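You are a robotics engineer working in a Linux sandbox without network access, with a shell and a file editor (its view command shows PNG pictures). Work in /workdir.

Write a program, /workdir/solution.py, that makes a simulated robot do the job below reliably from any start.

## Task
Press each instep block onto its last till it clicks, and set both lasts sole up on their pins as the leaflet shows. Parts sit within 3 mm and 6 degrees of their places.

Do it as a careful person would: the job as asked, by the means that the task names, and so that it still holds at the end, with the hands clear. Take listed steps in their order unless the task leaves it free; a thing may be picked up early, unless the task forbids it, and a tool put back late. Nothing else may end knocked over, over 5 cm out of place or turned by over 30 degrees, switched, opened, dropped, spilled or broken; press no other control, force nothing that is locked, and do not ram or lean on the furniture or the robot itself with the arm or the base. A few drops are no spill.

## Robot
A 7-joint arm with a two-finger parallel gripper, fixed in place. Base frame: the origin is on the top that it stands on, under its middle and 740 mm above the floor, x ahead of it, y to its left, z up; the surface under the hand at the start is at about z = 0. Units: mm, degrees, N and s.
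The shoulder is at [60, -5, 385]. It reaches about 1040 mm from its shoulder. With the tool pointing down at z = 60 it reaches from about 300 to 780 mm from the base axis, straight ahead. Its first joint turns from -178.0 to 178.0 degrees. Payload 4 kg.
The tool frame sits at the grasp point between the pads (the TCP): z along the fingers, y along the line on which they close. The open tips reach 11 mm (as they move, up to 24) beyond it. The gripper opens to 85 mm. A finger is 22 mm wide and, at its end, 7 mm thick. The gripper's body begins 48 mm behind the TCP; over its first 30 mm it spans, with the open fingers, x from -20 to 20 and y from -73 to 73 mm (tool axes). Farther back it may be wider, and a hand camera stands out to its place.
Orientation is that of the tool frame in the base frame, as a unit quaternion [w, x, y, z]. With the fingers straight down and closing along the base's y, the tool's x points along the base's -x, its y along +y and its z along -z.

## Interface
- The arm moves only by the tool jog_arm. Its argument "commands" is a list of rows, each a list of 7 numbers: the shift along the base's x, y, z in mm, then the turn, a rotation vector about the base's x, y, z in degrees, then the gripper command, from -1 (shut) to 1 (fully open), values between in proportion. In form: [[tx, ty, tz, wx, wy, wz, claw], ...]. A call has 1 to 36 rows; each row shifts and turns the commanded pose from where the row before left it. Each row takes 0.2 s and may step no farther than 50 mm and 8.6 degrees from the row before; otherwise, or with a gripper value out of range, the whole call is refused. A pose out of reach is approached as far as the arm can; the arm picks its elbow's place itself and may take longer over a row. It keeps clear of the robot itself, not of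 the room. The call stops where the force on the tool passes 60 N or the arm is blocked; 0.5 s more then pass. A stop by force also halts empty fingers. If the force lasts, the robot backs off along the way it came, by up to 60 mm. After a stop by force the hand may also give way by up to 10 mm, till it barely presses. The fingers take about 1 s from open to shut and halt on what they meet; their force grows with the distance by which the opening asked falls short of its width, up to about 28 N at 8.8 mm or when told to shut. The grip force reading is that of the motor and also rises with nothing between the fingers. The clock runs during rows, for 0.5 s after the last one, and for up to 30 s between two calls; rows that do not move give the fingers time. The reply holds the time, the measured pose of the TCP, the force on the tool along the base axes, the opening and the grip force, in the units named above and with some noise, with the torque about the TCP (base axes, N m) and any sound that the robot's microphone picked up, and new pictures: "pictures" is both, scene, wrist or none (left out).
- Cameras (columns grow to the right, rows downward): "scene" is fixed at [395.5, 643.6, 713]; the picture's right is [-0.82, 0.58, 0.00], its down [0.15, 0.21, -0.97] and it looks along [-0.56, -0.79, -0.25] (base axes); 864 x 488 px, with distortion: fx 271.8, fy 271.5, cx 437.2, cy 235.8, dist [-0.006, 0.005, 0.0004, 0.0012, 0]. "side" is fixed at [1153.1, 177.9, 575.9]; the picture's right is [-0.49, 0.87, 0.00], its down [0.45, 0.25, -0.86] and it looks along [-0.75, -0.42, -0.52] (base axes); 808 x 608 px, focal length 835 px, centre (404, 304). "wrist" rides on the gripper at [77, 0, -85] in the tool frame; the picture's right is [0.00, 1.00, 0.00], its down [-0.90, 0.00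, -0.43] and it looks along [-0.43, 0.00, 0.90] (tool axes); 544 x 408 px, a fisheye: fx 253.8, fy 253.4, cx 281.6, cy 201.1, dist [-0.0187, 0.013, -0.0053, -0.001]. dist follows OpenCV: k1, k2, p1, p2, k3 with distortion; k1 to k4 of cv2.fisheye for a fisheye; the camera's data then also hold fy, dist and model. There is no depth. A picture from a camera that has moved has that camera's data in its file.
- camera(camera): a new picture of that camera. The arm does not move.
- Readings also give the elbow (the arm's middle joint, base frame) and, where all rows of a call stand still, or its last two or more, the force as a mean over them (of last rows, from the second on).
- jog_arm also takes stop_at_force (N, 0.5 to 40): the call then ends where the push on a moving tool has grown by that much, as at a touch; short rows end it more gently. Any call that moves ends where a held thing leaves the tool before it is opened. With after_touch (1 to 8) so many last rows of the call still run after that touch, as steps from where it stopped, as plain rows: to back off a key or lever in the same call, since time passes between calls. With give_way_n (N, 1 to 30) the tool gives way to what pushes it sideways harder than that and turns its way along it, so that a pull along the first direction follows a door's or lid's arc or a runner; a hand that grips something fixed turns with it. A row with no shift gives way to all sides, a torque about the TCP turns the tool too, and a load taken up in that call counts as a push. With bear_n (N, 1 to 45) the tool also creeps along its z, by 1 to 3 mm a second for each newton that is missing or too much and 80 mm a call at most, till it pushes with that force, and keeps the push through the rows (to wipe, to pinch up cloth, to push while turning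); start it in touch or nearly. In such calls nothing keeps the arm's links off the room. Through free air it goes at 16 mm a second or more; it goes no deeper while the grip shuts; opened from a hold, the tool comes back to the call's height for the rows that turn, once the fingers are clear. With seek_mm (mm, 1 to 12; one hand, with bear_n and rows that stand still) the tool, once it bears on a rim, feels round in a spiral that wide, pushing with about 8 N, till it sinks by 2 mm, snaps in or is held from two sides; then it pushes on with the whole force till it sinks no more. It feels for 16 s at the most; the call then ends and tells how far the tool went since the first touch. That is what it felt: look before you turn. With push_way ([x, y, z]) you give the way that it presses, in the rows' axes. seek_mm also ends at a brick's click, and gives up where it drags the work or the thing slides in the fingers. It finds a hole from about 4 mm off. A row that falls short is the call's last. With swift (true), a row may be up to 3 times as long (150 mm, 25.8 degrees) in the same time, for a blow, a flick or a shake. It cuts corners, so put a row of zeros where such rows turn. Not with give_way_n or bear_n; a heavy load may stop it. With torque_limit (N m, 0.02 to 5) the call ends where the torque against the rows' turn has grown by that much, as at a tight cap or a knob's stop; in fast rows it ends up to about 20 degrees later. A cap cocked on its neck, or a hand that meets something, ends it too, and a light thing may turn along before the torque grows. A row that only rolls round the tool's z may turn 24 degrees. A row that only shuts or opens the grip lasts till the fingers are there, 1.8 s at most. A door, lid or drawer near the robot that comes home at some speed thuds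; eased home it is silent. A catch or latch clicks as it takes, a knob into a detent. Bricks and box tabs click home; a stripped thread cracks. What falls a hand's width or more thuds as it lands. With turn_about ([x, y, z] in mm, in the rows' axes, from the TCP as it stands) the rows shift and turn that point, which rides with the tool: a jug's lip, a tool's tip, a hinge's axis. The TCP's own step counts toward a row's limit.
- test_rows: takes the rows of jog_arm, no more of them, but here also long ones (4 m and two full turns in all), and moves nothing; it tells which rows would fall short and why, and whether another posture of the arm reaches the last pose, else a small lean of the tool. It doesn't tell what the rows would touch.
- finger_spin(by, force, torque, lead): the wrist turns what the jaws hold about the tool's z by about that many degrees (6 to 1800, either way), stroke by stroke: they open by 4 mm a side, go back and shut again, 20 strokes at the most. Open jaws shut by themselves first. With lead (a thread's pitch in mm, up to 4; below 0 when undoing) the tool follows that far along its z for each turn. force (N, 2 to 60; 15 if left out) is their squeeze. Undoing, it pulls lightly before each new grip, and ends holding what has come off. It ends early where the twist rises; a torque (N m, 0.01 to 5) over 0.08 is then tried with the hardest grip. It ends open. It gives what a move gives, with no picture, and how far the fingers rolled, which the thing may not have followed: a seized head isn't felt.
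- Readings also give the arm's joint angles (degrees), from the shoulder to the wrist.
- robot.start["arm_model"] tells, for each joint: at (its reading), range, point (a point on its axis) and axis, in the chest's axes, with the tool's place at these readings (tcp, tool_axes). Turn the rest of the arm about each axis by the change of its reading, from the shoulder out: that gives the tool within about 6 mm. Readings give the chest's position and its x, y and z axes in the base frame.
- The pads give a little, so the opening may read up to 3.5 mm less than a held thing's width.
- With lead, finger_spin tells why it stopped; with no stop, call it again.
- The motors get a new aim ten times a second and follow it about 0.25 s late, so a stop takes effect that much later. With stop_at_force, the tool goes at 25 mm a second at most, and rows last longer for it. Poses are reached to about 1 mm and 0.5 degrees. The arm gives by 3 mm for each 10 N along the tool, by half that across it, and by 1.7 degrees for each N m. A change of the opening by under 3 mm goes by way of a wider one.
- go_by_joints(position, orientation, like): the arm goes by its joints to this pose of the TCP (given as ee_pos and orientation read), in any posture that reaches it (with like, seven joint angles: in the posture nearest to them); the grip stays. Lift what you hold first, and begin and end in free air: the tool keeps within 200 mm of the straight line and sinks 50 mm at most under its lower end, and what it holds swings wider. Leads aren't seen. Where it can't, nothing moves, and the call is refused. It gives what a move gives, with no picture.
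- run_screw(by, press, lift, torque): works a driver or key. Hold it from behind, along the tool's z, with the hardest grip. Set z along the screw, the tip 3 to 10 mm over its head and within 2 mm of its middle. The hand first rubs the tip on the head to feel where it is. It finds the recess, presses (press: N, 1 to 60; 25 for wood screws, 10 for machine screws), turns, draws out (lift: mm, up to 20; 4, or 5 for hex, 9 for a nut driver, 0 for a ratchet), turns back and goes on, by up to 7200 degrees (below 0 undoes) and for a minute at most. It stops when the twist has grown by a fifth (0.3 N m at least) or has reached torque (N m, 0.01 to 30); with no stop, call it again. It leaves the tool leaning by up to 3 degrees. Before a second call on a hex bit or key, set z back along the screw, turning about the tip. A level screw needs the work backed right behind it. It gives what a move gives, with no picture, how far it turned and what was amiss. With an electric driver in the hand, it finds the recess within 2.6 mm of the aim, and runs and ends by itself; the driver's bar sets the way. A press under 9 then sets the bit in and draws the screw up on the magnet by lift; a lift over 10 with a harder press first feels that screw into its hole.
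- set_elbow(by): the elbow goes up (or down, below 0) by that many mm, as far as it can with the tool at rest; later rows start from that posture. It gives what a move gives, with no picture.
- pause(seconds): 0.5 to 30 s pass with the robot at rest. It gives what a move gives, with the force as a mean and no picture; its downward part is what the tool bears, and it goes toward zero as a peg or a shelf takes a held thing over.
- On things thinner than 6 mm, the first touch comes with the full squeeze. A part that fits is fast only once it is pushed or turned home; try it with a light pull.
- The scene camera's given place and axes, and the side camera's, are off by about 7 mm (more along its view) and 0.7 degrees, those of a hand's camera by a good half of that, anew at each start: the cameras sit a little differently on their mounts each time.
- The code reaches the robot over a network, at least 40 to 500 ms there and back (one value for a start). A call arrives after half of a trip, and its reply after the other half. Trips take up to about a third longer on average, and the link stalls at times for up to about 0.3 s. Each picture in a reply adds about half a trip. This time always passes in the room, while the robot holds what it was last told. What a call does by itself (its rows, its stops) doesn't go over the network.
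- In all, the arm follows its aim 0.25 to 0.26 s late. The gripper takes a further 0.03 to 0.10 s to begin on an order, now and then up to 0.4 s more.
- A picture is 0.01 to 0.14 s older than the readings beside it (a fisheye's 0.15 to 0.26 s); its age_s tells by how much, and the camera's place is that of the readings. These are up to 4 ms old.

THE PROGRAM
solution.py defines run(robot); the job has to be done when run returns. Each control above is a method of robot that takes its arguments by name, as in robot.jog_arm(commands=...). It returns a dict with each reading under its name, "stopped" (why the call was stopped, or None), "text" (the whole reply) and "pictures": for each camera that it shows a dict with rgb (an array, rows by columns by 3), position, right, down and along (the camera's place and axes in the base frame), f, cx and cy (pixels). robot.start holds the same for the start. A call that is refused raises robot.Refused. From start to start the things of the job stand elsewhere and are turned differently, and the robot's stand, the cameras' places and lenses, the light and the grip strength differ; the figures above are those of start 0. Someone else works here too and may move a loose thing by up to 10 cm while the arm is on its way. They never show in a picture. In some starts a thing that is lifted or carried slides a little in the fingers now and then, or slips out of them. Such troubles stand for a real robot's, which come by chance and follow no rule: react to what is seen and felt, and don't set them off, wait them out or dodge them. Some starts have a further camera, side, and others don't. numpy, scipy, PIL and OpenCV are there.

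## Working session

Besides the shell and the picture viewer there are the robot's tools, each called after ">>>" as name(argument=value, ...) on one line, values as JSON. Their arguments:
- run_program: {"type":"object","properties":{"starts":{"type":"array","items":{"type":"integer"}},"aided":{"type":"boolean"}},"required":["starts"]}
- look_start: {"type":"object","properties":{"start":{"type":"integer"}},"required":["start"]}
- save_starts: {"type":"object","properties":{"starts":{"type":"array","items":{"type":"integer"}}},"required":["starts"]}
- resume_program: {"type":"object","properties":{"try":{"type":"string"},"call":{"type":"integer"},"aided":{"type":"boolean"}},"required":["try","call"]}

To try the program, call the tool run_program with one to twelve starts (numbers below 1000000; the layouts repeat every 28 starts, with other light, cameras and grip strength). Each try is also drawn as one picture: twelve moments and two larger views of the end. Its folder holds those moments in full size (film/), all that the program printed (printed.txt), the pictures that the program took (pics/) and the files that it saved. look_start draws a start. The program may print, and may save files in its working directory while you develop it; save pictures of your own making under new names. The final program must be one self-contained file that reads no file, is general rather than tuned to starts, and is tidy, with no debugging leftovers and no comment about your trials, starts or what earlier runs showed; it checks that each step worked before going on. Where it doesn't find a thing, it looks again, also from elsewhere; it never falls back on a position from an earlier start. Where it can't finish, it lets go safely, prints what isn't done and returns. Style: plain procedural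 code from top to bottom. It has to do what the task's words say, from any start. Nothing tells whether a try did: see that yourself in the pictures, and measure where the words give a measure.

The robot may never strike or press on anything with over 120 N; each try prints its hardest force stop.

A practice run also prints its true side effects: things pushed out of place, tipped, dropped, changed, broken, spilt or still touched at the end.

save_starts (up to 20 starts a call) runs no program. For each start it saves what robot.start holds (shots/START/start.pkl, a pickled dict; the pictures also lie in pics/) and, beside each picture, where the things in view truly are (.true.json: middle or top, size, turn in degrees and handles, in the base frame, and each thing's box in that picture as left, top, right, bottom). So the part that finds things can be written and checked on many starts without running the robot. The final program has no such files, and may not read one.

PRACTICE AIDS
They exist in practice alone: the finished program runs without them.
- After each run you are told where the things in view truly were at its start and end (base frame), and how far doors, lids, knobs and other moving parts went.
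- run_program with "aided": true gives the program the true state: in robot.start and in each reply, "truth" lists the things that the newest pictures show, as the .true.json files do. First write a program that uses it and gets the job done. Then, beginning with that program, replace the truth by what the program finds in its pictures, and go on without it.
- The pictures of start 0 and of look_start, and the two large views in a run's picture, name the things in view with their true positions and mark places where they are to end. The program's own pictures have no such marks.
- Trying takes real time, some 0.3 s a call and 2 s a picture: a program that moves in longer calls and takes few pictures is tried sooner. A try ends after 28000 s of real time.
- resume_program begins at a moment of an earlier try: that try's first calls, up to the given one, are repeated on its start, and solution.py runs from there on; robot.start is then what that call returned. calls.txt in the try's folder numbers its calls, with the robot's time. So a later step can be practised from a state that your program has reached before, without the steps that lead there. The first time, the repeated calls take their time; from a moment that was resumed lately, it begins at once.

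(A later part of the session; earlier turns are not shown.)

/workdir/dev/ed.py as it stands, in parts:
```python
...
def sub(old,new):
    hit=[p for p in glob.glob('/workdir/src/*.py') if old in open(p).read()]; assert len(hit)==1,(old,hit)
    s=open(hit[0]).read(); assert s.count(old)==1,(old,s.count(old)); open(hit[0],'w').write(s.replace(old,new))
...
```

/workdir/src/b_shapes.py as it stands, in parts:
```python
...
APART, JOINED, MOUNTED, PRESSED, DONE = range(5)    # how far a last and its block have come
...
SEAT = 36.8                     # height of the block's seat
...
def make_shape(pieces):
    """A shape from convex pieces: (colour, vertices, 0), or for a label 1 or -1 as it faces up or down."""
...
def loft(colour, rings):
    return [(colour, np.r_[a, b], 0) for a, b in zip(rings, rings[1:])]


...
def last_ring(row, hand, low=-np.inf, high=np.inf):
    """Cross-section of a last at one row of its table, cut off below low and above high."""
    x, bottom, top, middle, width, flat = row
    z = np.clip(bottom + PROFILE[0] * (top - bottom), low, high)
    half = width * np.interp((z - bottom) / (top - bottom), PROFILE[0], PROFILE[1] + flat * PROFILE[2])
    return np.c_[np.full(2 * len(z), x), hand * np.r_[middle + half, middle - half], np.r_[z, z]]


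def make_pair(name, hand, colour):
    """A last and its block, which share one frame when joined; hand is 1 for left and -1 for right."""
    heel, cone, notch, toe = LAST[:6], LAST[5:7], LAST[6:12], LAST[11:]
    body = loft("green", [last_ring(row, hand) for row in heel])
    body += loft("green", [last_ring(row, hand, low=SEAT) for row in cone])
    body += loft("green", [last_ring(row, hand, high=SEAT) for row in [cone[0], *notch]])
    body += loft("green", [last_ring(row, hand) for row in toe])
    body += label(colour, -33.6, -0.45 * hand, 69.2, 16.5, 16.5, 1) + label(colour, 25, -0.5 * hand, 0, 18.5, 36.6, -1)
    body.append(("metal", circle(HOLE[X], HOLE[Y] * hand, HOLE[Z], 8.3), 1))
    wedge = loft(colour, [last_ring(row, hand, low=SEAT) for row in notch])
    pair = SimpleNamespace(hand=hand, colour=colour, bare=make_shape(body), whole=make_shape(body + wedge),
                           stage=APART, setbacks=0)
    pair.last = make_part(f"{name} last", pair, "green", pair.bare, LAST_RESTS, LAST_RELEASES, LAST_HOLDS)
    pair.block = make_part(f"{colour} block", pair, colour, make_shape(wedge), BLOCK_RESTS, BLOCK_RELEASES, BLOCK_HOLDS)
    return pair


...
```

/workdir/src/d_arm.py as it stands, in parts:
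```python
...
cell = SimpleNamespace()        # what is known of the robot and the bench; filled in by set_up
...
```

```bash
cd /workdir; cat src/f_find.py
```

```text
# ---------------------------------------------------------------- finding things

def blob_centres(mask):
    _, _, stats, centres = cv2.connectedComponentsWithStats(np.uint8(mask))
    return centres[1:][stats[1:, cv2.CC_STAT_AREA] >= 8]


def find_stand(views):
    """The stand's pose, guessed from a yellow and a blue label the right way apart; or None."""
    found = [(None, 0.6)]
    for view in views:
        labels = [at_height(view, cell.mount, blob_centres(view.masks[colour]), PLATE) for colour in ("yellow", "blue")]
        for left, right in product(*labels):
            if abs(norm(left - right) - 2 * PIN[1]) < 18 and norm(left - view.pose[:3, 3]) < 800:
                guess = shift(*(left + right)[:2] / 2) @ turn(Z, bearing(left - right) - 90) @ shift(x=28)
                found.append(fit([view], cell.mount, STAND, guess, LYING_FLAT))
    return max(found, key=lambda item: item[1])[0]


def find_leaflet(views):
    """The pose behind the stand at which the leaflet's foot and sides part bright paper from wood; or None."""
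    def rim(margin):
        foot = [[-95 + margin, y, max(1.8 * margin, 0)] for y in np.linspace(-190, 190, 12)]
        return np.array(foot + [[-95 + 150 * t, side * (212 - 1.5 * margin), 265 * t]
                                for side in (-1, 1) for t in np.linspace(0.05, 0.5, 6)])

    poses = np.array([cell.stand @ shift(x, y) @ turn(Z, yaw) for x in range(200, 480, 7)
                      for y in range(-240, 241, 10) for yaw in (-6, -3, 0, 3, 6)])
    paper, beside = carried(poses, rim(5)), carried(poses, rim(-5))
    contrast = 0
    for view in views:
        inside, outside = project(view, cell.mount, paper), project(view, cell.mount, beside)
        level = np.log(view.rgb.min(axis=2) + 20)
        step = np.clip(sample(level, inside) - sample(level, outside), 0, 0.35) / 0.35
        contrast = np.maximum(contrast, step * sample(view.masks["wood"], outside))
    scores = contrast.mean(axis=1)
    return poses[scores.argmax()] if scores.max() > 0.7 else None


def look_round():
    """Draw the hand in high above the bench and turn about the base till the stand and the leaflet are seen."""
    views = [look()]
    heading = bearing(tool_pose()[:3, 3] - cell.shoulder)
    for roll in np.array([-90, 90]) * np.sign(cell.reading["joint angles"][6] + 1e-3):
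        for sweep in (0, 45, -45, 90, -90):
            pose = shift(*cell.shoulder[:2]) @ turn(Z, heading + sweep) @ shift(310, 0, 430) @ turn(Z, roll) @ DOWN
            plan = choose(map_room(), [(0, [[pose]], None)])
            if plan:
                go_to(plan)
                views.append(look())
                cell.stand = find_stand(views)
                cell.leaflet = None if cell.stand is None else find_leaflet(views)
                if cell.leaflet is not None:
                    note_footprint(STAND, cell.stand)
                    note_footprint(LEAFLET, cell.leaflet)
                    return views
    raise Trouble("the stand and the leaflet were not found")


def along_bench():
    return [place(cell.stand, [70, y, 0]) for y in (330, -330)]


def survey():
    """Map the bench, learn how the camera sits on the hand, and measure the stand and the parts."""
    views = look_round()
    heading = bearing(cell.stand[:, X])
    for extra in (0, 45):
        for k, target in enumerate(along_bench()):
            views.append(look_at(target, 500, heading + extra + 90 + 180 * k))
            for side, distance, lean in ((90, 300, -30), (0, 370, 15)):
                views.append(look_at(cell.stand[:3, 3], distance, heading + extra + side + 180 * k, lean))
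        mount = calibrate(views, cell.stand[:3, 3])
        pose, support = (None, 0) if mount is None else fit(views, mount, STAND, cell.stand, LYING_FLAT, (14, 7, 3, 2))
        if support > 0.5:
            break
    else:
        raise Trouble("the stand could not be measured")
    cell.mount, cell.stand = mount, pose
    leaflet = find_leaflet(views)
    cell.leaflet = cell.leaflet if leaflet is None else leaflet
    for part in cell.parts:
        find_part(part, views[::-1], part.rests[:1])


def blinded(view, part):
    """The view without the pixels of the leaflet and of what could hide the part or be taken for it."""
    things = [(LEAFLET, cell.leaflet)]
    things += [(other.shape, tool_pose() @ inverse(cell.grip) if other is cell.held else other.pose)
               for other in cell.parts if other is not part and not other.astray
               and (other is cell.held or other.colour == part.colour)]
    covered = np.max([draw_shape(view, cell.mount, shape, pose)[0] for shape, pose in things], axis=0)
    return SimpleNamespace(**{**vars(view), "blind": view.blind | (cv2.dilate(covered, np.ones((7, 7))) > 0)})


def due(view, shape, pose, colour):
    """The pixels in which a shape should show a colour."""
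    return (draw_shape(view, cell.mount, shape, pose)[0] == PAINT[colour]) & ~view.blind


def colour_share(views, shape, pose, painted, seen):
    """Of the pixels in which a shape should show the colour painted, the share that have the colour seen."""
    pixels = np.concatenate([view.masks[seen][due(view, shape, pose, painted)] for view in views])
    return pixels.sum() / (len(pixels) + 10)


def is_genuine(part, views, pose):
    """Whether a fitted pose is on the bench, is filled by the part's colour and does not bear the other pair's."""
    own, other = part.pair.colour, {"yellow": "blue", "blue": "yellow"}[part.pair.colour]
    return (read_map(cv2.dilate(np.uint8(bench_map()[0]), disc(100)), place(pose, part.shape.middle))
            and sum(colour_share(views, part.shape, pose, part.colour, seen) for seen in {part.colour, own}) > 0.6
            and colour_share(views, part.shape, pose, own, own) >= colour_share(views, part.shape, pose, own, other))


def find_part(part, views, rests, floors=(0,)):
    """Find a part anywhere in the views, resting at one of the heights; tells whether it was there."""
    views, best, found = [blinded(view, part) for view in views], 0.6, None
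    for floor, (k, view) in product(floors, enumerate(views)):
        mask = view.masks[part.colour] | view.masks[part.pair.colour]
        attitudes = [shift(z=floor) @ resting(part.shape, down) for down in rests]
        for pose, support in detect([view, *views[:k], *views[k + 1:]], cell.mount, part.shape, attitudes, mask):
            trace("cand", part, pose, support)
            if support > best and is_genuine(part, views, pose):
                best, found = support, pose
        if best > 0.82:
            break
    if found is not None:
        part.pose, part.astray = found, False
        note_footprint(part.shape, found)
    return found is not None


def check_block(pair, views):
    """See whether a last's notch is filled, and note it if that is news; tells whether the views show enough."""
    pose, colour = pair.last.pose, pair.colour
    views = [blinded(view, pair.last) for view in views]
    notch = [due(view, pair.whole, pose, colour) & ~due(view, pair.bare, pose, colour) for view in views]
    if np.sum(notch) < 200:
        return False
    filled, *empty = (np.concatenate([view.masks[name][pixels] for view, pixels in zip(views, notch)]).mean()
                      for name in (colour, "green", "wood", "slate"))
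    trace("block", colour, pair.stage, np.sum(notch), filled, sum(empty))
    if pair.stage == APART and filled > 0.75:
        if pose[Z, Z] < 0.5:        # a loose block would have fallen out
            note_joined(pair)
            raise Click(f"the {pair.block.name} is fast on its last")
        pair.block.pose, pair.block.astray = pose, False
    if pair.stage >= JOINED and filled < 0.15 and sum(empty) > 0.7:
        note_parted(pair, middle_of(pair.last))
        raise Trouble(f"the {pair.block.name} has come off its last")
    return True


def on_pin(pair, skew=0, sag=0):
    """The pose of a last on its pin, turned by skew from its place and with its toe hanging down by sag."""
    hole = np.multiply(HOLE, [1, pair.hand, 1])
    rim = cell.stand @ shift(PIN[0], pair.hand * PIN[1], COLLAR_TOP) @ turn(Z, skew) @ shift(x=COLLAR)
    return rim @ turn(Y, sag) @ shift(x=-COLLAR) @ turn(X, 180) @ shift(*-hole)


def skew_on_pin(pair, views):
    """By how much a last on its pin is turned from its place; None if it is not seen there."""
    views = [blinded(view, pair.last) for view in views]
    fits = []
    for skew in (0, -10, 10, -22, 22, -35, 35, -50, 50):
        guess = on_pin(pair, skew, SAG)
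        fits.append(fit(views, cell.mount, pair.last.shape, guess, ON_PIN, (12, 6, 3, 2, 2), guess))
        if fits[-1][1] > 0.75:
            break
    pose, support = max(fits, key=lambda item: item[1])
    skew = wrap(bearing(pose[:, X]) - bearing(cell.stand[:, X]))
    trace("check", pair.last, pose, support, skew, step_between(on_pin(pair, skew, SAG), pose))
    return skew if support > 0.6 and is_near(on_pin(pair, skew, SAG), pose, 6, 10) else None


def search(part):
    """Look for a part from two sides at a time: where it was last seen, then all along the bench."""
    places = [] if part.pose is None else [(middle_of(part), 300), (middle_of(part), 420)]
    places += [(target, 480) for target in (cell.stand[:3, 3], *along_bench())] * 2
    for k, (target, distance) in enumerate(places):
        side = bearing(tool_pose()[:, X]) + 180 + 60 * (k > 0)
        try:
            views = [look_at(target, distance, side + 90 * n, slant) for n, slant in enumerate((-30, 15))]
        except Trouble:
            continue
        if part is part.pair.last and part.pair.stage >= JOINED and skew_on_pin(part.pair, views) is not None:
            part.pose, part.astray, part.pair.stage = on_pin(part.pair), False, MOUNTED
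            raise Trouble(f"the {part.name} has dropped onto its pin")
        if find_part(part, views, part.rests, (0, PLATE, SEAT)):
            if part is part.pair.last:
                check_block(part.pair, views)
            return
    raise Trouble(f"the {part.name} was not found")


def track(part, view):
    """Measure a part again in a close view; it must still be about where it was."""
    views = [blinded(view, part)]
    leeway = LYING_FLAT if is_upright(part, part.pose) else LYING_ANYHOW
    pose, support = fit(views, cell.mount, part.shape, part.pose, leeway, (16, 8, 4, 2, 2))
    trace("track", part, pose, support)
    if support < 0.45 or not is_near(part.pose, pose, 15, 12) or not is_genuine(part, views, pose):
        part.astray = True
        raise Trouble(f"the {part.name} is no longer where it was")
    part.pose = pose
    if part.shape is part.pair.whole:
        check_block(part.pair, [view])


def overlap(view, part, pose):
    """Pixels that have the colours which a part in that pose would show, less those that lack its main colour."""
    canvas = draw_shape(view, cell.mount, part.shape, pose)[0] * ~view.blind
    main, second = (view.masks[colour][canvas == PAINT[colour]] for colour in (part.colour, part.pair.colour))
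    return float(2 * main.sum() - len(main) + second.sum())


def measure_grip(view, *other_guesses):
    """Measure how the held part really sits in the fingers; tells whether that could be seen."""
    part, tool = cell.held, tool_pose()

    def refine(guess):
        return fit([view], cell.mount, part.shape, guess, IN_HAND, (16, 8, 4, 3, 2), tool)

    def merit(item):
        slide = step_between(cell.grip, inverse(item[0]) @ tool)
        return item[1] * overlap(view, part, item[0]) ** 3 / (1 + (slide @ slide) / 50 ** 2)

    fits = [refine(tool @ inverse(grip)) for grip in (cell.grip, *other_guesses)]
    if max(support for _, support in fits) < 0.6:
        slides = [tool @ inverse(cell.grip @ shift(x, 0, z) @ turn(Y, tilt))
                  for x, z, tilt in product(range(-16, 17, 8), range(-40, 9, 8), range(-48, 49, 8))]
        fits += map(refine, sorted(slides, key=lambda pose: overlap(view, part, pose))[-6:])
    pose, support = max(fits, key=merit)
    seen = support > 0.33 and colour_share([view], part.shape, pose, part.colour, part.colour) > 0.7
    trace("grip", part, pose, support, step_between(cell.grip, inverse(pose) @ tool), len(fits), seen)
    cell.grip, part.astray = inverse(pose) @ tool if seen else cell.grip, not seen
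    return seen


def grip_has_held(view, *other_guesses):
    """Measure the grip; tells whether the part sits about as it did."""
    before = cell.grip
    if not measure_grip(view, *other_guesses):
        raise Slip(f"the {cell.held.name} cannot be made out in the fingers")
    return is_near(before, cell.grip, 16, 20)
```

```bash
cd /workdir; cat src/g_handle.py
```

```text
# ---------------------------------------------------------------- picking up and putting down

def grip_at(x, z, lean, roll=0):
    """A grip across a part: the tool's pose in the part's frame, pointing down and by lean towards the toe."""
    return shift(x, 0, z) @ turn(Y, 180 - lean) @ turn(Z, roll)


def pick_stroke(tool):
    return [tool @ shift(z=-95), tool, shift(z=35) @ tool]


def put_stroke(tool):
    return [shift(z=35) @ tool, tool, tool @ shift(z=-80)]


def picks(pose, grips):
    return [[pick_stroke(pose @ grip)] for grip in grips]


def aim_at(part, grip, slew):
    """The tool's pose for a grip; with slew it comes askew by that angle and the closing fingers turn the part."""
    tool = part.pose @ grip
    return shift(*tool[:3, 3]) @ turn(Z, slew) @ shift(*-tool[:3, 3]) @ tool


def plan_pick(part, grips, stroke_for=None):
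    """A plan for the best of the grips, each (cost, grip, slew); or None. stroke_for gives a grip's next stroke."""
    options = [(cost, [pick_stroke(aim_at(part, grip, slew))], (grip, slew)) for cost, grip, slew in grips]
    return choose(map_room(part), options, enough=4,
                  legs_for=lambda tag: [(part, tag[0], stroke_for(tag[0]))] if stroke_for else [])


def close_on(part, grip):
    set_fingers(0)
    trace("gap", cell.reading["finger_gap"])
    if not 35 < cell.reading["finger_gap"] < 79:
        raise Trouble(f"the fingers missed the {part.name}")
    cell.held, cell.grip, part.astray = part, grip, False
    part.pair.stage = min(part.pair.stage, JOINED)


def reach_for(part, plan, grip, slew):
    """Go above a part, measure it afresh and bring the open fingers round it; gives the tool's pose."""
    set_fingers(85)
    go_to(plan)
    track(part, look())
    tool, part.astray = aim_at(part, grip, slew), True
    glide([tool @ shift(z=-60)], stop_at_force=10)
    settle_at(tool, 10, stop_at_force=10)
    return tool


def pick_up(part, plan):
    if not plan:
        raise Trouble(f"the {part.name} cannot be reached")
    grip, slew = plan.tag[:2]
    tool = reach_for(part, plan, grip, slew)
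    close_on(part, grip)
    gap = cell.reading["finger_gap"]
    glide(pick_stroke(tool)[2:], 10)
    if lies_on(part, part.pair.last) and -command("pause", seconds=2)["ft_force"][Z] > 0.6 * LAST_WEIGHT:
        feel_down(45, 4)
        note_joined(part.pair)
        raise Click(f"the {part.name} is fast on its last")
    if slew:
        grip_has_held(look(), inverse(part.pose) @ tool)
    elif abs(cell.reading["finger_gap"] - gap) > 3 and not grip_has_held(look()):
        raise Slip(f"the {part.name} slid in the fingers")


def lower_onto_bench(pose):
    """Lower the held part to a pose on the bench, feeling its way at the end."""
    tool = pose @ cell.grip
    settle_at(shift(z=6 - min(place(tool, HAND)[:, Z].min(), 0)) @ tool, 10, stop_at_force=10)
    if not feel_down(18, 4):
        raise Trouble(f"the {cell.held.name} did not touch the bench")
    trace("touch", tool_pose()[Z, 3] - tool[Z, 3])
    cell.held.pose, cell.held.astray, cell.held = pose, True, None


def release():
    set_fingers(85)
    glide([tool_pose() @ shift(z=-80)], 8)


def set_down_anyhow():
    """Lower a held part, however it sits in the fingers, onto the nearest bare wood and let it go."""
    if cell.held:
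        room, here = map_room(), tool_pose()
        spot = GRID.reshape(-1, 3)[(norm(GRID - here[:3, 3] * [1, 1, 0]) + 60 * np.maximum(room.toll, 5)).argmin()]
        way = in_between([here, shift(*(spot - here[:3, 3])[:2]) @ here], 20, 1)
        lift = 12 + read_map(room.wide, way[:, :3, 3]).max().clip(0, 150)
        glide([shift(z=lift) @ way[0], shift(z=lift) @ way[-1]], 15)
        feel_down(tool_pose()[Z, 3], 4)
        lose(cell.held, spot)
        cell.held = None
    release()


def put_down(plan):
    part, pose = cell.held, plan.tag
    go_to(plan)
    if not measure_grip(look()):
        set_down_anyhow()
        return
    lower_onto_bench(pose)
    release()
    part.astray = not is_upright(part, pose)


def placements(room, shape, attitude, near, yaws=range(0, 360, 30)):
    """(cost, pose) for a shape in that attitude at the free and handy spots of the bench, the best first."""
    spots = GRID[::8, ::8].reshape(-1, 3)
    reach = norm(spots[:, :2] - cell.shoulder[:2])
    keep = (read_map(room.space, spots) > 45) & (reach > 280) & (reach < 700)
    costs = abs(reach - 480) / 12 + 6 * read_map(room.toll, spots) + norm((spots - near)[:, :2]) / 12
    poses = np.array([shift(*spot) @ turn(Z, yaws) @ attitude for spot in spots[keep]]).reshape(-1, 4, 4)
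    free = read_map(room.space, carried(poses, shape.points[::3])).min(axis=1)
    costs = np.repeat(costs[keep], len(yaws)) + np.maximum(70 - free, 0) / 2
    return [(costs[k], poses[k]) for k in np.argsort(costs) if free[k] > 20]


def plan_put(part, grip, attitude, ways_for=lambda pose: []):
    """A plan to put down a part held in that grip where the work on it can go on; or None."""
    room = map_room(part)
    near = tool_pose()[:3, 3] if cell.held else middle_of(part)
    return choose(room, [(cost, [put_stroke(pose @ grip), *strokes], pose)
                         for cost, pose in placements(room, part.shape, attitude, near)[:1200]
                         for strokes in ways_for(pose) or [[]]], enough=12)


def stand_off(local, *tools):
    """How far the tool must stay back to clear the bench, and a part whose points are given in its frame."""
    return max(0, (np.where(abs(local[:, X]) < 30, -43, -68) - local[:, Z]).max(),
               *((place(tool, HAND)[:, Z].min() - 2.5) / tool[Z, Z] for tool in tools))


def carrying_grips(part, attitude):
    """(cost, grip, slew) for the grips that clear the part and the bench both as it lies and in that attitude."""
    grips, holds = [], part.holds[:1] if part.pose[Z, Z] > 0.9 else part.holds
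    for (k, hold), lean, roll, offset in product(enumerate(holds), range(0, 360, 5), (0, 180), (0, -6, 6)):
        grip = hold @ grip_at(0, 0, lean, roll) @ shift(x=offset)
        tools = [part.pose @ grip, attitude @ grip]
        upright = min(-tool[Z, Z] for tool in tools)
        if upright < 0.45 or abs(tools[0][Z, Y]) > 0.35:
            continue
        back = stand_off(place(inverse(grip), part.shape.points), *tools)
        if back < 23:
            cost = 100 * (1 - upright) + 60 * k + 2 * abs(offset) + back ** 2 / 15
            grips += [(cost + 2 * abs(slew), grip @ shift(z=-back), slew) for slew in (0, -22, 22)]
    return sorted(grips, key=lambda item: item[0])


def pinches(room, part):
    """(cost, tool pose) for the pinches across a part, anywhere along it and also aslant, that the room allows."""
    points = place(part.pose, part.shape.points)
    across = min(((part.pose @ hold)[:3, Y] for hold in part.holds), key=lambda axis: round(abs(axis[Z])))
    spots = [middle_of(part)] + [place(part.pose, spot) for spot in LAST_PINCHES if part is part.pair.last]
    for spot, slew, roll, lean, tip in product(spots, range(-80, 81, 20), (90, -90), range(-60, 61, 15), (0, -18, 18)):
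        tool = shift(*spot) @ turn(Z, bearing(across) + slew + roll) @ DOWN @ turn(X, tip) @ turn(Y, lean)
        local = place(inverse(tool), points)
        back, between = stand_off(local, tool), local[abs(local[:, X]) < 14, Y]
        if back < 23 and len(between) and np.ptp(between) < 77:
            tool = tool @ shift(0, (between.min() + between.max()) / 2, -back)
            if headroom(room.tight, np.array(pick_stroke(tool)), HAND).min() > -1:
                yield abs(lean) / 2 + abs(slew) + 2 * abs(tip) + back + norm(spot - spots[0]) / 4, tool


def slides(room, part):
    """(cost, shift) for the ways in which a part can slide to a better place without running into anything."""
    points = place(part.pose, part.shape.points[::3])
    for yaw, length in product(range(0, 360, 20), (50, 100, 150)):
        way = length * turn(Z, yaw)[:3, X]
        swept = points + np.linspace(0, 1, 8)[:, None, None] * way
        touching, toll = (read_map(room.space, swept) < 8).sum(axis=1), read_map(room.toll, swept).mean(axis=1)
        if touching.max() == touching[0] and toll[-1] < toll[0]:
            yield 15 * toll[-1], shift(*way)


def drag(part):
    """Pinch a part that cannot be lifted where it lies, and draw it over the bench; tells whether a way was found."""
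    room = map_room(part)
    options = [(first + second, [[*pick_stroke(tool)[:2], slide @ tool, slide @ tool @ shift(z=-80)]], (tool, slide))
               for (first, tool), (second, slide) in product(pinches(room, part), slides(room, part))]
    plan = choose(room, options)
    if plan:
        tool, slide = plan.tag
        trace("drag", part.name, tool[:3, 2], slide[:2, 3])
        reach_for(part, plan, inverse(part.pose) @ tool, 0)
        set_fingers(0)
        part.pose = slide @ part.pose
        jog([slide @ tool_pose()], 10, stop_at_force=15)
        release()
    return bool(plan)


def move_part(part, grips, attitude, ways_for):
    """Take a part by one of the grips and put it down in that attitude; tells whether a way was found."""
    pick = plan_pick(part, grips)
    put = pick and plan_put(part, pick.tag[0], attitude, ways_for)
    if put:
        pick_up(part, plan_pick(part, [(0, *pick.tag)], lambda grip: put_stroke(put.tag @ grip)))
        put_down(plan_put(part, cell.grip, attitude, ways_for) or put)
    return bool(put)


def move_as_it_lies(part, ways_for=lambda pose: []):
    lying = resting(part.shape, nearest_rest(part, part.pose))
    return move_part(part, carrying_grips(part, lying), lying, ways_for)


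def rearrange(part, ways_for):
    """Turn a part nearer to upright if need be, or bring it to a handier place, or move a neighbour out of its way."""
    down, turning_grips = nearest_rest(part, part.pose), []
    for release in [] if ways_for(resting(part.shape, down)) else part.releases:
        attitude = resting(part.shape, release)
        grips = carrying_grips(part, attitude) if release[Z] < down[Z] - 0.1 else []
        trace("turn", part.name, down, release, len(grips))
        if move_part(part, grips, attitude, ways_for):
            return
        turning_grips += [grip for _, grip, _ in grips[:2]]
    if move_as_it_lies(part, lambda pose: ways_for(pose) or picks(pose, turning_grips)) or drag(part):
        return
    others = [other for other in cell.parts if other is not part and other.pose is not None]
    for other in sorted(others, key=lambda other: gap_between(part, other)):
        if other.astray and gap_between(part, other) < 80:
            search(other)
        if gap_between(part, other) < 80 and move_as_it_lies(other):
            return
    part.astray = True
    raise Trouble(f"the {part.name} cannot be moved to a better place")


def make_ready(part, ways_for):
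    """See that a part is found and lies so that the arm can work on it.

    ways_for gives, for a pose of the part, lists of strokes of which the arm must manage one; none if it lies wrong.
    """
    for _ in range(6):
        if part.astray:
            search(part)
        if choose(map_room(part), [(0, strokes, None) for strokes in ways_for(part.pose)]):
            return
        rearrange(part, ways_for)
    raise Trouble(f"the {part.name} could not be stood upright within reach")


def let_go():
    """Put a held part down on the bench, and leave the hand open and clear."""
    part = cell.held
    if part and not part.astray and measure_grip(look()):
        attitude = min((resting(part.shape, down) for down in part.rests), key=lambda rest: (rest @ cell.grip)[Z, Z])
        lift = shift(z=max(0, -place(attitude @ cell.grip, HAND)[:, Z].min()))
        plan = plan_put(part, cell.grip, lift @ attitude)
        if plan:
            put_down(plan)
    if cell.held:
        set_down_anyhow()
    set_fingers(85)
    lift_clear(map_room())
```

```bash
cd /workdir; cat src/h_task.py; cat dev/b9.py; cat dev/mk.sh; cat dev/logtail.py
```

```text
# ---------------------------------------------------------------- the job

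PATIENCE = 80       # the setbacks after which a pair is given up; a slip counts one and any other trouble five
BLOCK_GRIPS = [grip_at(-1, SEAT + 22.5, 0, roll) for roll in (0, 180)]
LIFT_GRIP = grip_at(-20, 27, -27)
PIN_GRIPS = [grip_at(-18, 13, lean) for lean in (-153, -162, -171)]
# While a last stands on its heel, the loosened fingers go this way over its toe and keep it from falling.
OVER_THE_TOE = [grip_at(25, 22, -27), grip_at(45, 18, -50), grip_at(52, 15, -90), grip_at(45, 13, -130)]


def seat_stroke(tool):
    """It begins a little back, from where the camera sees the last past the block."""
    return [shift(z=70) @ tool @ shift(x=-40), shift(z=40) @ tool, tool]


def seat(last, sideways):
    """Lower the held block into its notch, clear of the heel, and press; tells whether it clicked home."""
    over = last.pose @ shift(5, sideways) @ cell.grip
    home = last.pose @ shift(1.1, sideways) @ cell.grip
    try:
        glide([shift(z=40) @ over])
        if not jog([shift(z=15) @ over, shift(z=12) @ home], 5, stop_at_force=8):
            settle_at(shift(z=12) @ home, 5, stop_at_force=8)
            feel_down(16, 12)
    except Click:
        trace("seat", True, tool_pose()[Z, 3] - home[Z, 3], cell.reading["ft_force"])
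        return True
    trace("seat", False, tool_pose()[Z, 3] - home[Z, 3], cell.reading["ft_force"])
    return False


def press_on(last, block):
    """Bring the held block over its last and press it on, trying a little to either side if it does not click."""
    for sideways in (0, 0, 1.2, -1.2):
        plan = choose(map_room(last), [(0, [seat_stroke(last.pose @ cell.grip)], None)])
        if not plan:
            raise Trouble(f"the {last.name} cannot be reached")
        go_to(plan)
        view = look()
        if not grip_has_held(view):
            continue
        track(last, view)
        if seat(last, sideways):
            return
        glide([shift(z=45) @ tool_pose()], 8)
    raise Trouble(f"the {block.name} did not click")


def join(pair):
    """Press a block onto its last till it clicks."""
    last, block = pair.last, pair.block
    for part in (last, block):
        if part.astray:
            search(part)
    make_ready(last, lambda pose: [[seat_stroke(pose @ grip), pick_stroke(pose @ LIFT_GRIP)]
                                   for grip in BLOCK_GRIPS if is_upright(last, pose)])
    seats = [plan_stroke(map_room(last), seat_stroke(last.pose @ grip), NO_LOAD) for grip in BLOCK_GRIPS]
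    grips = [(plan[0], grip, 0) for plan, grip in zip(seats, BLOCK_GRIPS) if plan]
    make_ready(block, lambda pose: picks(pose, [grip for _, grip, _ in grips]) if pose[Z, Z] > 0.985 else [])
    pick_up(block, plan_pick(block, grips, lambda grip: seat_stroke(last.pose @ grip)))
    press_on(last, block)
    set_fingers(70)
    glide([shift(z=80) @ tool_pose()], 10)
    track(last, look())


def pin_stroke(pair, grip):
    return [shift(z=50) @ on_pin(pair) @ grip, on_pin(pair) @ grip]


def plan_pin(pair, grip, room):
    toe = place(inverse(grip), pair.whole.points[pair.whole.points[:, X] > -25][::3])
    return choose(room, [(0, [pin_stroke(pair, grip)], None)], toe)


def flip_stroke(standing, grip):
    return [standing @ pose for pose in (shift(x=40) @ LIFT_GRIP, LIFT_GRIP, *OVER_THE_TOE, shift(x=38) @ grip, grip,
                                         shift(x=35) @ grip)]


def turn_over(last, grips):
    """Lift an upright last, stand it on its heel, swing the hand over its toe and take it again from the sole."""
    def legs_for(tag):
        _, _, standing, grip = tag
        return [(last, LIFT_GRIP, flip_stroke(standing, grip)), (last, grip, pin_stroke(last.pair, grip))]

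    room, lift = map_room(last), pick_stroke(last.pose @ LIFT_GRIP)
    near = (middle_of(last) + cell.stand[:3, 3]) / 2
    places = placements(room, last.shape, resting(last.shape, (-1, 0, 0)), near, range(0, 360, 20))
    options = [(cost + 15 * k, [lift, flip_stroke(pose, grip)], (LIFT_GRIP, 0, pose, grip))
               for cost, pose in places for k, grip in enumerate(grips)]
    plan = choose(room, options, enough=20, legs_for=legs_for)
    if not plan:
        raise Trouble(f"no room to turn the {last.name} over")
    _, _, standing, grip = plan.tag
    pick_up(last, plan)
    go_to(choose(room, [(0, [flip_stroke(standing, grip)], plan.tag)], legs_for=lambda tag: legs_for(tag)[1:]))
    if not grip_has_held(look()):
        raise Slip(f"the {last.name} slid in the fingers")
    lower_onto_bench(standing)
    set_fingers(74.5)
    *swing, home, lifted = flip_stroke(standing, grip)[2:]
    glide(swing, 12)
    settle_at(home, 10)
    close_on(last, grip)
    glide([lifted], 10)


def mount(pair):
    """Set a last sole up on its pin."""
    last = pair.last
    if last.astray:
        search(last)
    room = map_room(last)
    grips = [grip for grip in PIN_GRIPS if plan_pin(pair, grip, room)]
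    if not grips:
        raise Trouble(f"the pin of the {last.name} cannot be reached")

    def grips_for(pose):
        return [LIFT_GRIP] if is_upright(last, pose) else grips if pose[Z, Z] < -0.8 else []

    make_ready(last, lambda pose: picks(pose, grips_for(pose)))
    if last.pose[Z, Z] > 0:
        turn_over(last, grips)
    else:
        pick_up(last, plan_pick(last, [(0, grip, 0) for grip in grips], lambda grip: pin_stroke(pair, grip)))
    for ahead, aside in ((0, 0), (0, 0), (0, 0), (2, 0), (-2, 0), (0, 2), (0, -2)):
        plan = plan_pin(pair, cell.grip, map_room())
        if not plan:
            raise Trouble(f"the {last.name} cannot be brought to its pin")
        go_to(plan)
        if not grip_has_held(look()):
            continue
        home = on_pin(pair) @ shift(ahead, aside) @ cell.grip
        settle_at(shift(z=33) @ home, 10)
        feel_down(36, 7)
        trace("pin", tool_pose()[Z, 3] - home[Z, 3], cell.reading["ft_force"], cell.reading["wrist_torque"])
        if tool_pose()[Z, 3] < home[Z, 3] + 7:
            break
        glide([shift(z=50) @ home], 8)
    else:
        raise Trouble(f"the {last.name} did not go onto its pin")
    cell.held, last.pose, pair.stage = None, on_pin(pair), MOUNTED
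    set_fingers(75)
    glide([tool_pose() @ shift(z=-90)], 10)


def press_home(pair):
    """Press the heel down with shut fingers; the height at which it stops shows that it is on the pin."""
    heel, options = place(on_pin(pair), [HOLE[X], 0, 0]), []
    for yaw, lean in product(range(0, 360, 30), (0, -15, 15, -30, 30)):
        tool = shift(*heel) @ turn(Z, yaw) @ DOWN @ turn(Y, lean) @ shift(11 * np.sign(lean), 0, -24)
        options.append((3 * abs(lean), [[shift(z=45) @ tool, shift(z=-4) @ tool]], tool))
    plan = choose(map_room(pair.last), options)
    if not plan:
        raise Trouble(f"the heel of the {pair.last.name} cannot be reached")
    tool = plan.tag
    go_to(plan)
    set_fingers(0)
    settle_at(shift(z=14) @ tool, 10, stop_at_force=8)
    feel_down(20, 8)
    height = tool_pose()[Z, 3] - tool[Z, 3]
    trace("press", height, cell.reading["ft_force"])
    glide([shift(z=45) @ tool], 10)
    set_fingers(85)
    if height < -4:
        pair.stage, pair.last.astray = JOINED, True
    if abs(height) > 2.5:
        raise Trouble(f"the {pair.last.name} is not down on its pin")
    pair.stage = PRESSED


def check(pair):
    """See that a mounted last has its block, and turn it on its pin if its toe does not point the right way."""
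    last, outside = pair.last, bearing(cell.stand[:, X]) - 90 * pair.hand
    views = [look_at(on_pin(pair)[:3, 3], 230, outside)]
    for side in (0, 30, -30, 180):
        views.append(look_at(place(on_pin(pair), last.shape.middle), 220, outside + side, -55))
        skew = skew_on_pin(pair, views)
        if skew is not None:
            last.pose = on_pin(pair, skew, SAG)
            if check_block(pair, views):
                break
    if skew is None:
        pair.stage, last.astray = JOINED, True
        raise Trouble(f"the {last.name} is not seen on its pin")
    if abs(skew) > 1.5:
        twist(pair, skew)
        raise Trouble(f"the {last.name} sat {abs(skew):.0f} degrees askew and has been turned")
    pair.stage = DONE


def twist(pair, skew):
    """Take a mounted last by its heel and turn it about its pin to its place."""
    strokes = [pick_stroke(on_pin(pair, skew, SAG) @ grip)[:2] + [on_pin(pair, 0, SAG) @ grip @ shift(z=z) for z in (0, -80)]
               for grip in (grip_at(-45, 15, 180 + lean, roll) for lean in (0, -25, 25) for roll in (0, 180))]
    plan = choose(map_room(pair.last), [(20 * (k > 1), [stroke], stroke) for k, stroke in enumerate(strokes)])
    if not plan:
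        raise Trouble(f"the {pair.last.name} cannot be turned on its pin")
    _, before, after, lifted = plan.tag
    set_fingers(78)
    go_to(plan)
    pair.stage = MOUNTED
    settle_at(before, 10, stop_at_force=10)
    set_fingers(0)
    settle_at(after, 3, stop_at_force=15)
    set_fingers(78)
    glide([lifted], 10)
    pair.last.pose = on_pin(pair)


def set_up(robot):
    model, chest = robot.start["arm_model"], np.array(robot.start["chest position"])
    low, high = np.array(model["range"]).T
    cell.robot, cell.reading, cell.claw = robot, robot.start, 1.0
    cell.shoulder = chest + [*model["point"][0][:2], 0]
    cell.links = norm(np.diff([*model["point"][1::2], model["tcp"]], axis=0))
    cell.middle, cell.swing = (low + high) / 2, (high - low) / 2
    cell.gains, cell.mount = white_balance(robot.start["pictures"]["wrist"]), np.eye(4)
    cell.wood = np.zeros(GRID.shape[:2], bool)
    cell.stand = cell.leaflet = cell.held = cell.grip = None
    cell.pairs = [make_pair("left", 1, "yellow"), make_pair("right", -1, "blue")]
    cell.parts = [part for pair in cell.pairs for part in (pair.last, pair.block)]
    cell.pair = cell.pairs[0]       # the one being worked on


def attempt(step, *arguments):
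    """Try a step; tells whether it worked, and says why if not."""
    trace("STEP", step.__name__, *(pair.colour for pair in arguments))
    try:
        step(*arguments)
    except Trouble as trouble:
        print(f"{step.__name__}: {trouble}")
        cell.pair.setbacks += 1 if isinstance(trouble, Slip) else 5
        return False
    return True


def run(robot):
    set_up(robot)
    surveyed = any(attempt(survey) for _ in range(3))
    while surveyed:
        waiting = [pair for pair in cell.pairs if pair.stage < DONE and pair.setbacks < PATIENCE]
        if not waiting:
            break
        cell.pair = pair = min(waiting, key=lambda pair: (pair.stage, pair.setbacks))
        if pair.stage < PRESSED:        # work on one pair may disturb the other, which is then checked again
            for other in cell.pairs:
                other.stage = min(other.stage, PRESSED)
        if not attempt([join, mount, press_home, check][pair.stage], pair):
            if not any(attempt(step) for step in (let_go, set_down_anyhow, let_go, set_down_anyhow)):
                break
    for pair in cell.pairs:
        if pair.stage < JOINED:
            print(f"Not done: the {pair.block.name} is not on the {pair.last.name}.")
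        if pair.stage < DONE:
            print(f"Not done: the {pair.last.name} does not sit true on its pin.")


exec(open('/workdir/dev/env.py').read())
TRACE=sys.stdout
log=restore(38,5017,436); v=logviews([log[0],log[436]])[0]; part=cell.parts[3]; b=blinded(v,part)
ims=[plain(v)[4:404,72:472],overlay(b,cell.mount,[(part.shape,part.pose)],reach=16)]
for R in ((16,8,4,2,2),(8,4,2,2),(4,2,2)):
    p,s=fit([b],cell.mount,part.shape,part.pose,LYING_ANYHOW,R); trace(str(R),part,p,s); ims.append(overlay(b,cell.mount,[(part.shape,p)]))
sheet(ims,3)
#!/bin/sh
# sh dev/mk.sh [final]
cd /workdir
if [ "$1" = final ]; then
  cat src/[a-z]_*.py | grep -v '^ *trace(' | python -c "import sys; sys.stdout.write(sys.stdin.read().rstrip()+'\n')" > solution.py
  grep -n "trace" solution.py; awk 'length>120{print FILENAME": "FNR": "length}' solution.py; python -m pyflakes solution.py 2>/dev/null
else cat src/[a-z]_*.py dev/logtail.py > solution.py; fi
python -m py_compile solution.py && wc -l solution.py


# ---- development only: record every call
def trace(tag, *a):
    if tag == "joints" and not a[0]: return
    if a and hasattr(a[0], "holds"):
        part, pose, support, *rest = a; err = ""
        for t in cell.reading.get("truth") or []:
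            if t["name"] == part.name.replace("block", "instep block"):
                mid = [5.7, 1.1 * part.pair.hand, 52.6] if "block" in part.name else [0, 0, 34.3]
                err = "err %s yaw %.1f tilt %.1f/%s" % ((place(pose, mid) - t["centre"]).round(1), wrap(bearing(pose[:, X]) - t["yaw"] - 90), np.degrees(np.arccos(min(pose[Z, Z], 1))), t["tilt"])
        a = (part.name, "%.2f" % support, middle_of(SimpleNamespace(pose=pose, shape=part.shape)).round(), err, *rest)
    print("  %3d" % getattr(cell, "calls", 0), tag, *(round(float(x), 2) if isinstance(x, (float, np.floating)) else x for x in a), file=TRACE)
TRACE = None
_run = run
def run(robot):
    import pickle, time, traceback, zlib
    np.set_printoptions(precision=2, suppress=True, linewidth=170)
    global TRACE, print
    import builtins
    TRACE = open("trace.txt", "w")
    def print(*a, file=None):
        builtins.print(*a, file=TRACE)
        if file is None: builtins.print(*a)
    log = [("start", {}, robot.start)]; states = {}
    class Proxy:
        start, Refused = robot.start, robot.Refused
        def __getattr__(self, name):
            def call(**k):
                try: r = getattr(robot, name)(**k)
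                except robot.Refused as e:
                    log.append((name, k, str(e))); raise
                log.append((name, k, r)); cell.calls = len(log) - 1
                states[cell.calls] = dict(mount=cell.mount, stand=cell.stand, leaflet=cell.leaflet, grip=cell.grip, claw=cell.claw, held=cell.held and cell.held.name,
                    parts=[(p.pose, p.astray) for p in cell.parts], stages=[p.stage for p in cell.pairs])
                if r["stopped"] or "heard" in r["text"]: trace("--", name, r["stopped"], [l for l in r["text"].splitlines() if l.startswith("heard")], r["finger_gap"])
                return r
            return call
    t = time.process_time()
    try: _run(Proxy())
    except Exception: print(traceback.format_exc())
    finally:
        pickle.dump(log, open("log.pkl", "wb")); pickle.dump((states, cell.wood), open("states.pkl", "wb"))
        print("calls", len(log) - 1, "pics", sum(1 for _, k, _ in log if k.get("pictures")), "cpu %.0f" % (time.process_time() - t), "sim", cell.reading["time_s"])
        TRACE.close()
```

```bash
cd /workdir; cp -r src dev/src_038; cat dev/ed.py; cat > /tmp/e.py <<'EOF'
exec(open('/workdir/dev/ed.py').read())
sub('''    body = loft("green", [last_ring(row, hand) for row in heel])
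    body += loft("green", [last_ring(row, hand, low=SEAT) for row in cone])
    body += loft("green", [last_ring(row, hand, high=SEAT) for row in [cone[0], *notch]])
''','''    back = loft("green", [last_ring(row, hand) for row in heel])
    back += loft("green", [last_ring(row, hand, low=SEAT) for row in cone])
    body = back + loft("green", [last_ring(row, hand, high=SEAT) for row in [cone[0], *notch]])
''')
sub('''    pair = SimpleNamespace(hand=hand, colour=colour, bare=make_shape(body), whole=make_shape(body + wedge),
                           stage=APART, setbacks=0)
''','''    pair = SimpleNamespace(hand=hand, colour=colour, heel=make_shape(back), bare=make_shape(body),
                           whole=make_shape(body + wedge), stage=APART, setbacks=0)
''')
sub('''               and (other is cell.held or other.colour == part.colour)]
''','''               and (other is cell.held or other.colour == part.colour)]
    if part is part.pair.block and not part.pair.last.astray:
        things.append((part.pair.heel, part.pair.last.pose))
''')
EOF
python /tmp/e.py && OMP_NUM_THREADS=1 python dev/b9.py
```

```text
import glob
def sub(old,new):
    hit=[p for p in glob.glob('/workdir/src/*.py') if old in open(p).read()]; assert len(hit)==1,(old,hit)
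    s=open(hit[0]).read(); assert s.count(old)==1,(old,s.count(old)); open(hit[0],'w').write(s.replace(old,new))
def cut(a,b,new):
    hit=[p for p in glob.glob('/workdir/src/*.py') if a in open(p).read()]; assert len(hit)==1,(a,hit)
    s=open(hit[0]).read(); i=s.index(a); j=s.index(b,i+1) if b else len(s); open(hit[0],'w').write(s[:i]+new+s[j:])
  436 (16, 8, 4, 2, 2) blue block 1.00 [ 211. -353.   53.] err [0.8 1.7 0.7] yaw 0.4 tilt 3.8/0
  436 (8, 4, 2, 2) blue block 1.00 [ 211. -353.   53.] err [1.  1.9 0.6] yaw 0.5 tilt 4.3/0
  436 (4, 2, 2) blue block 1.00 [ 211. -353.   53.] err [0.9 1.7 0.6] yaw 0.5 tilt 4.1/0
```

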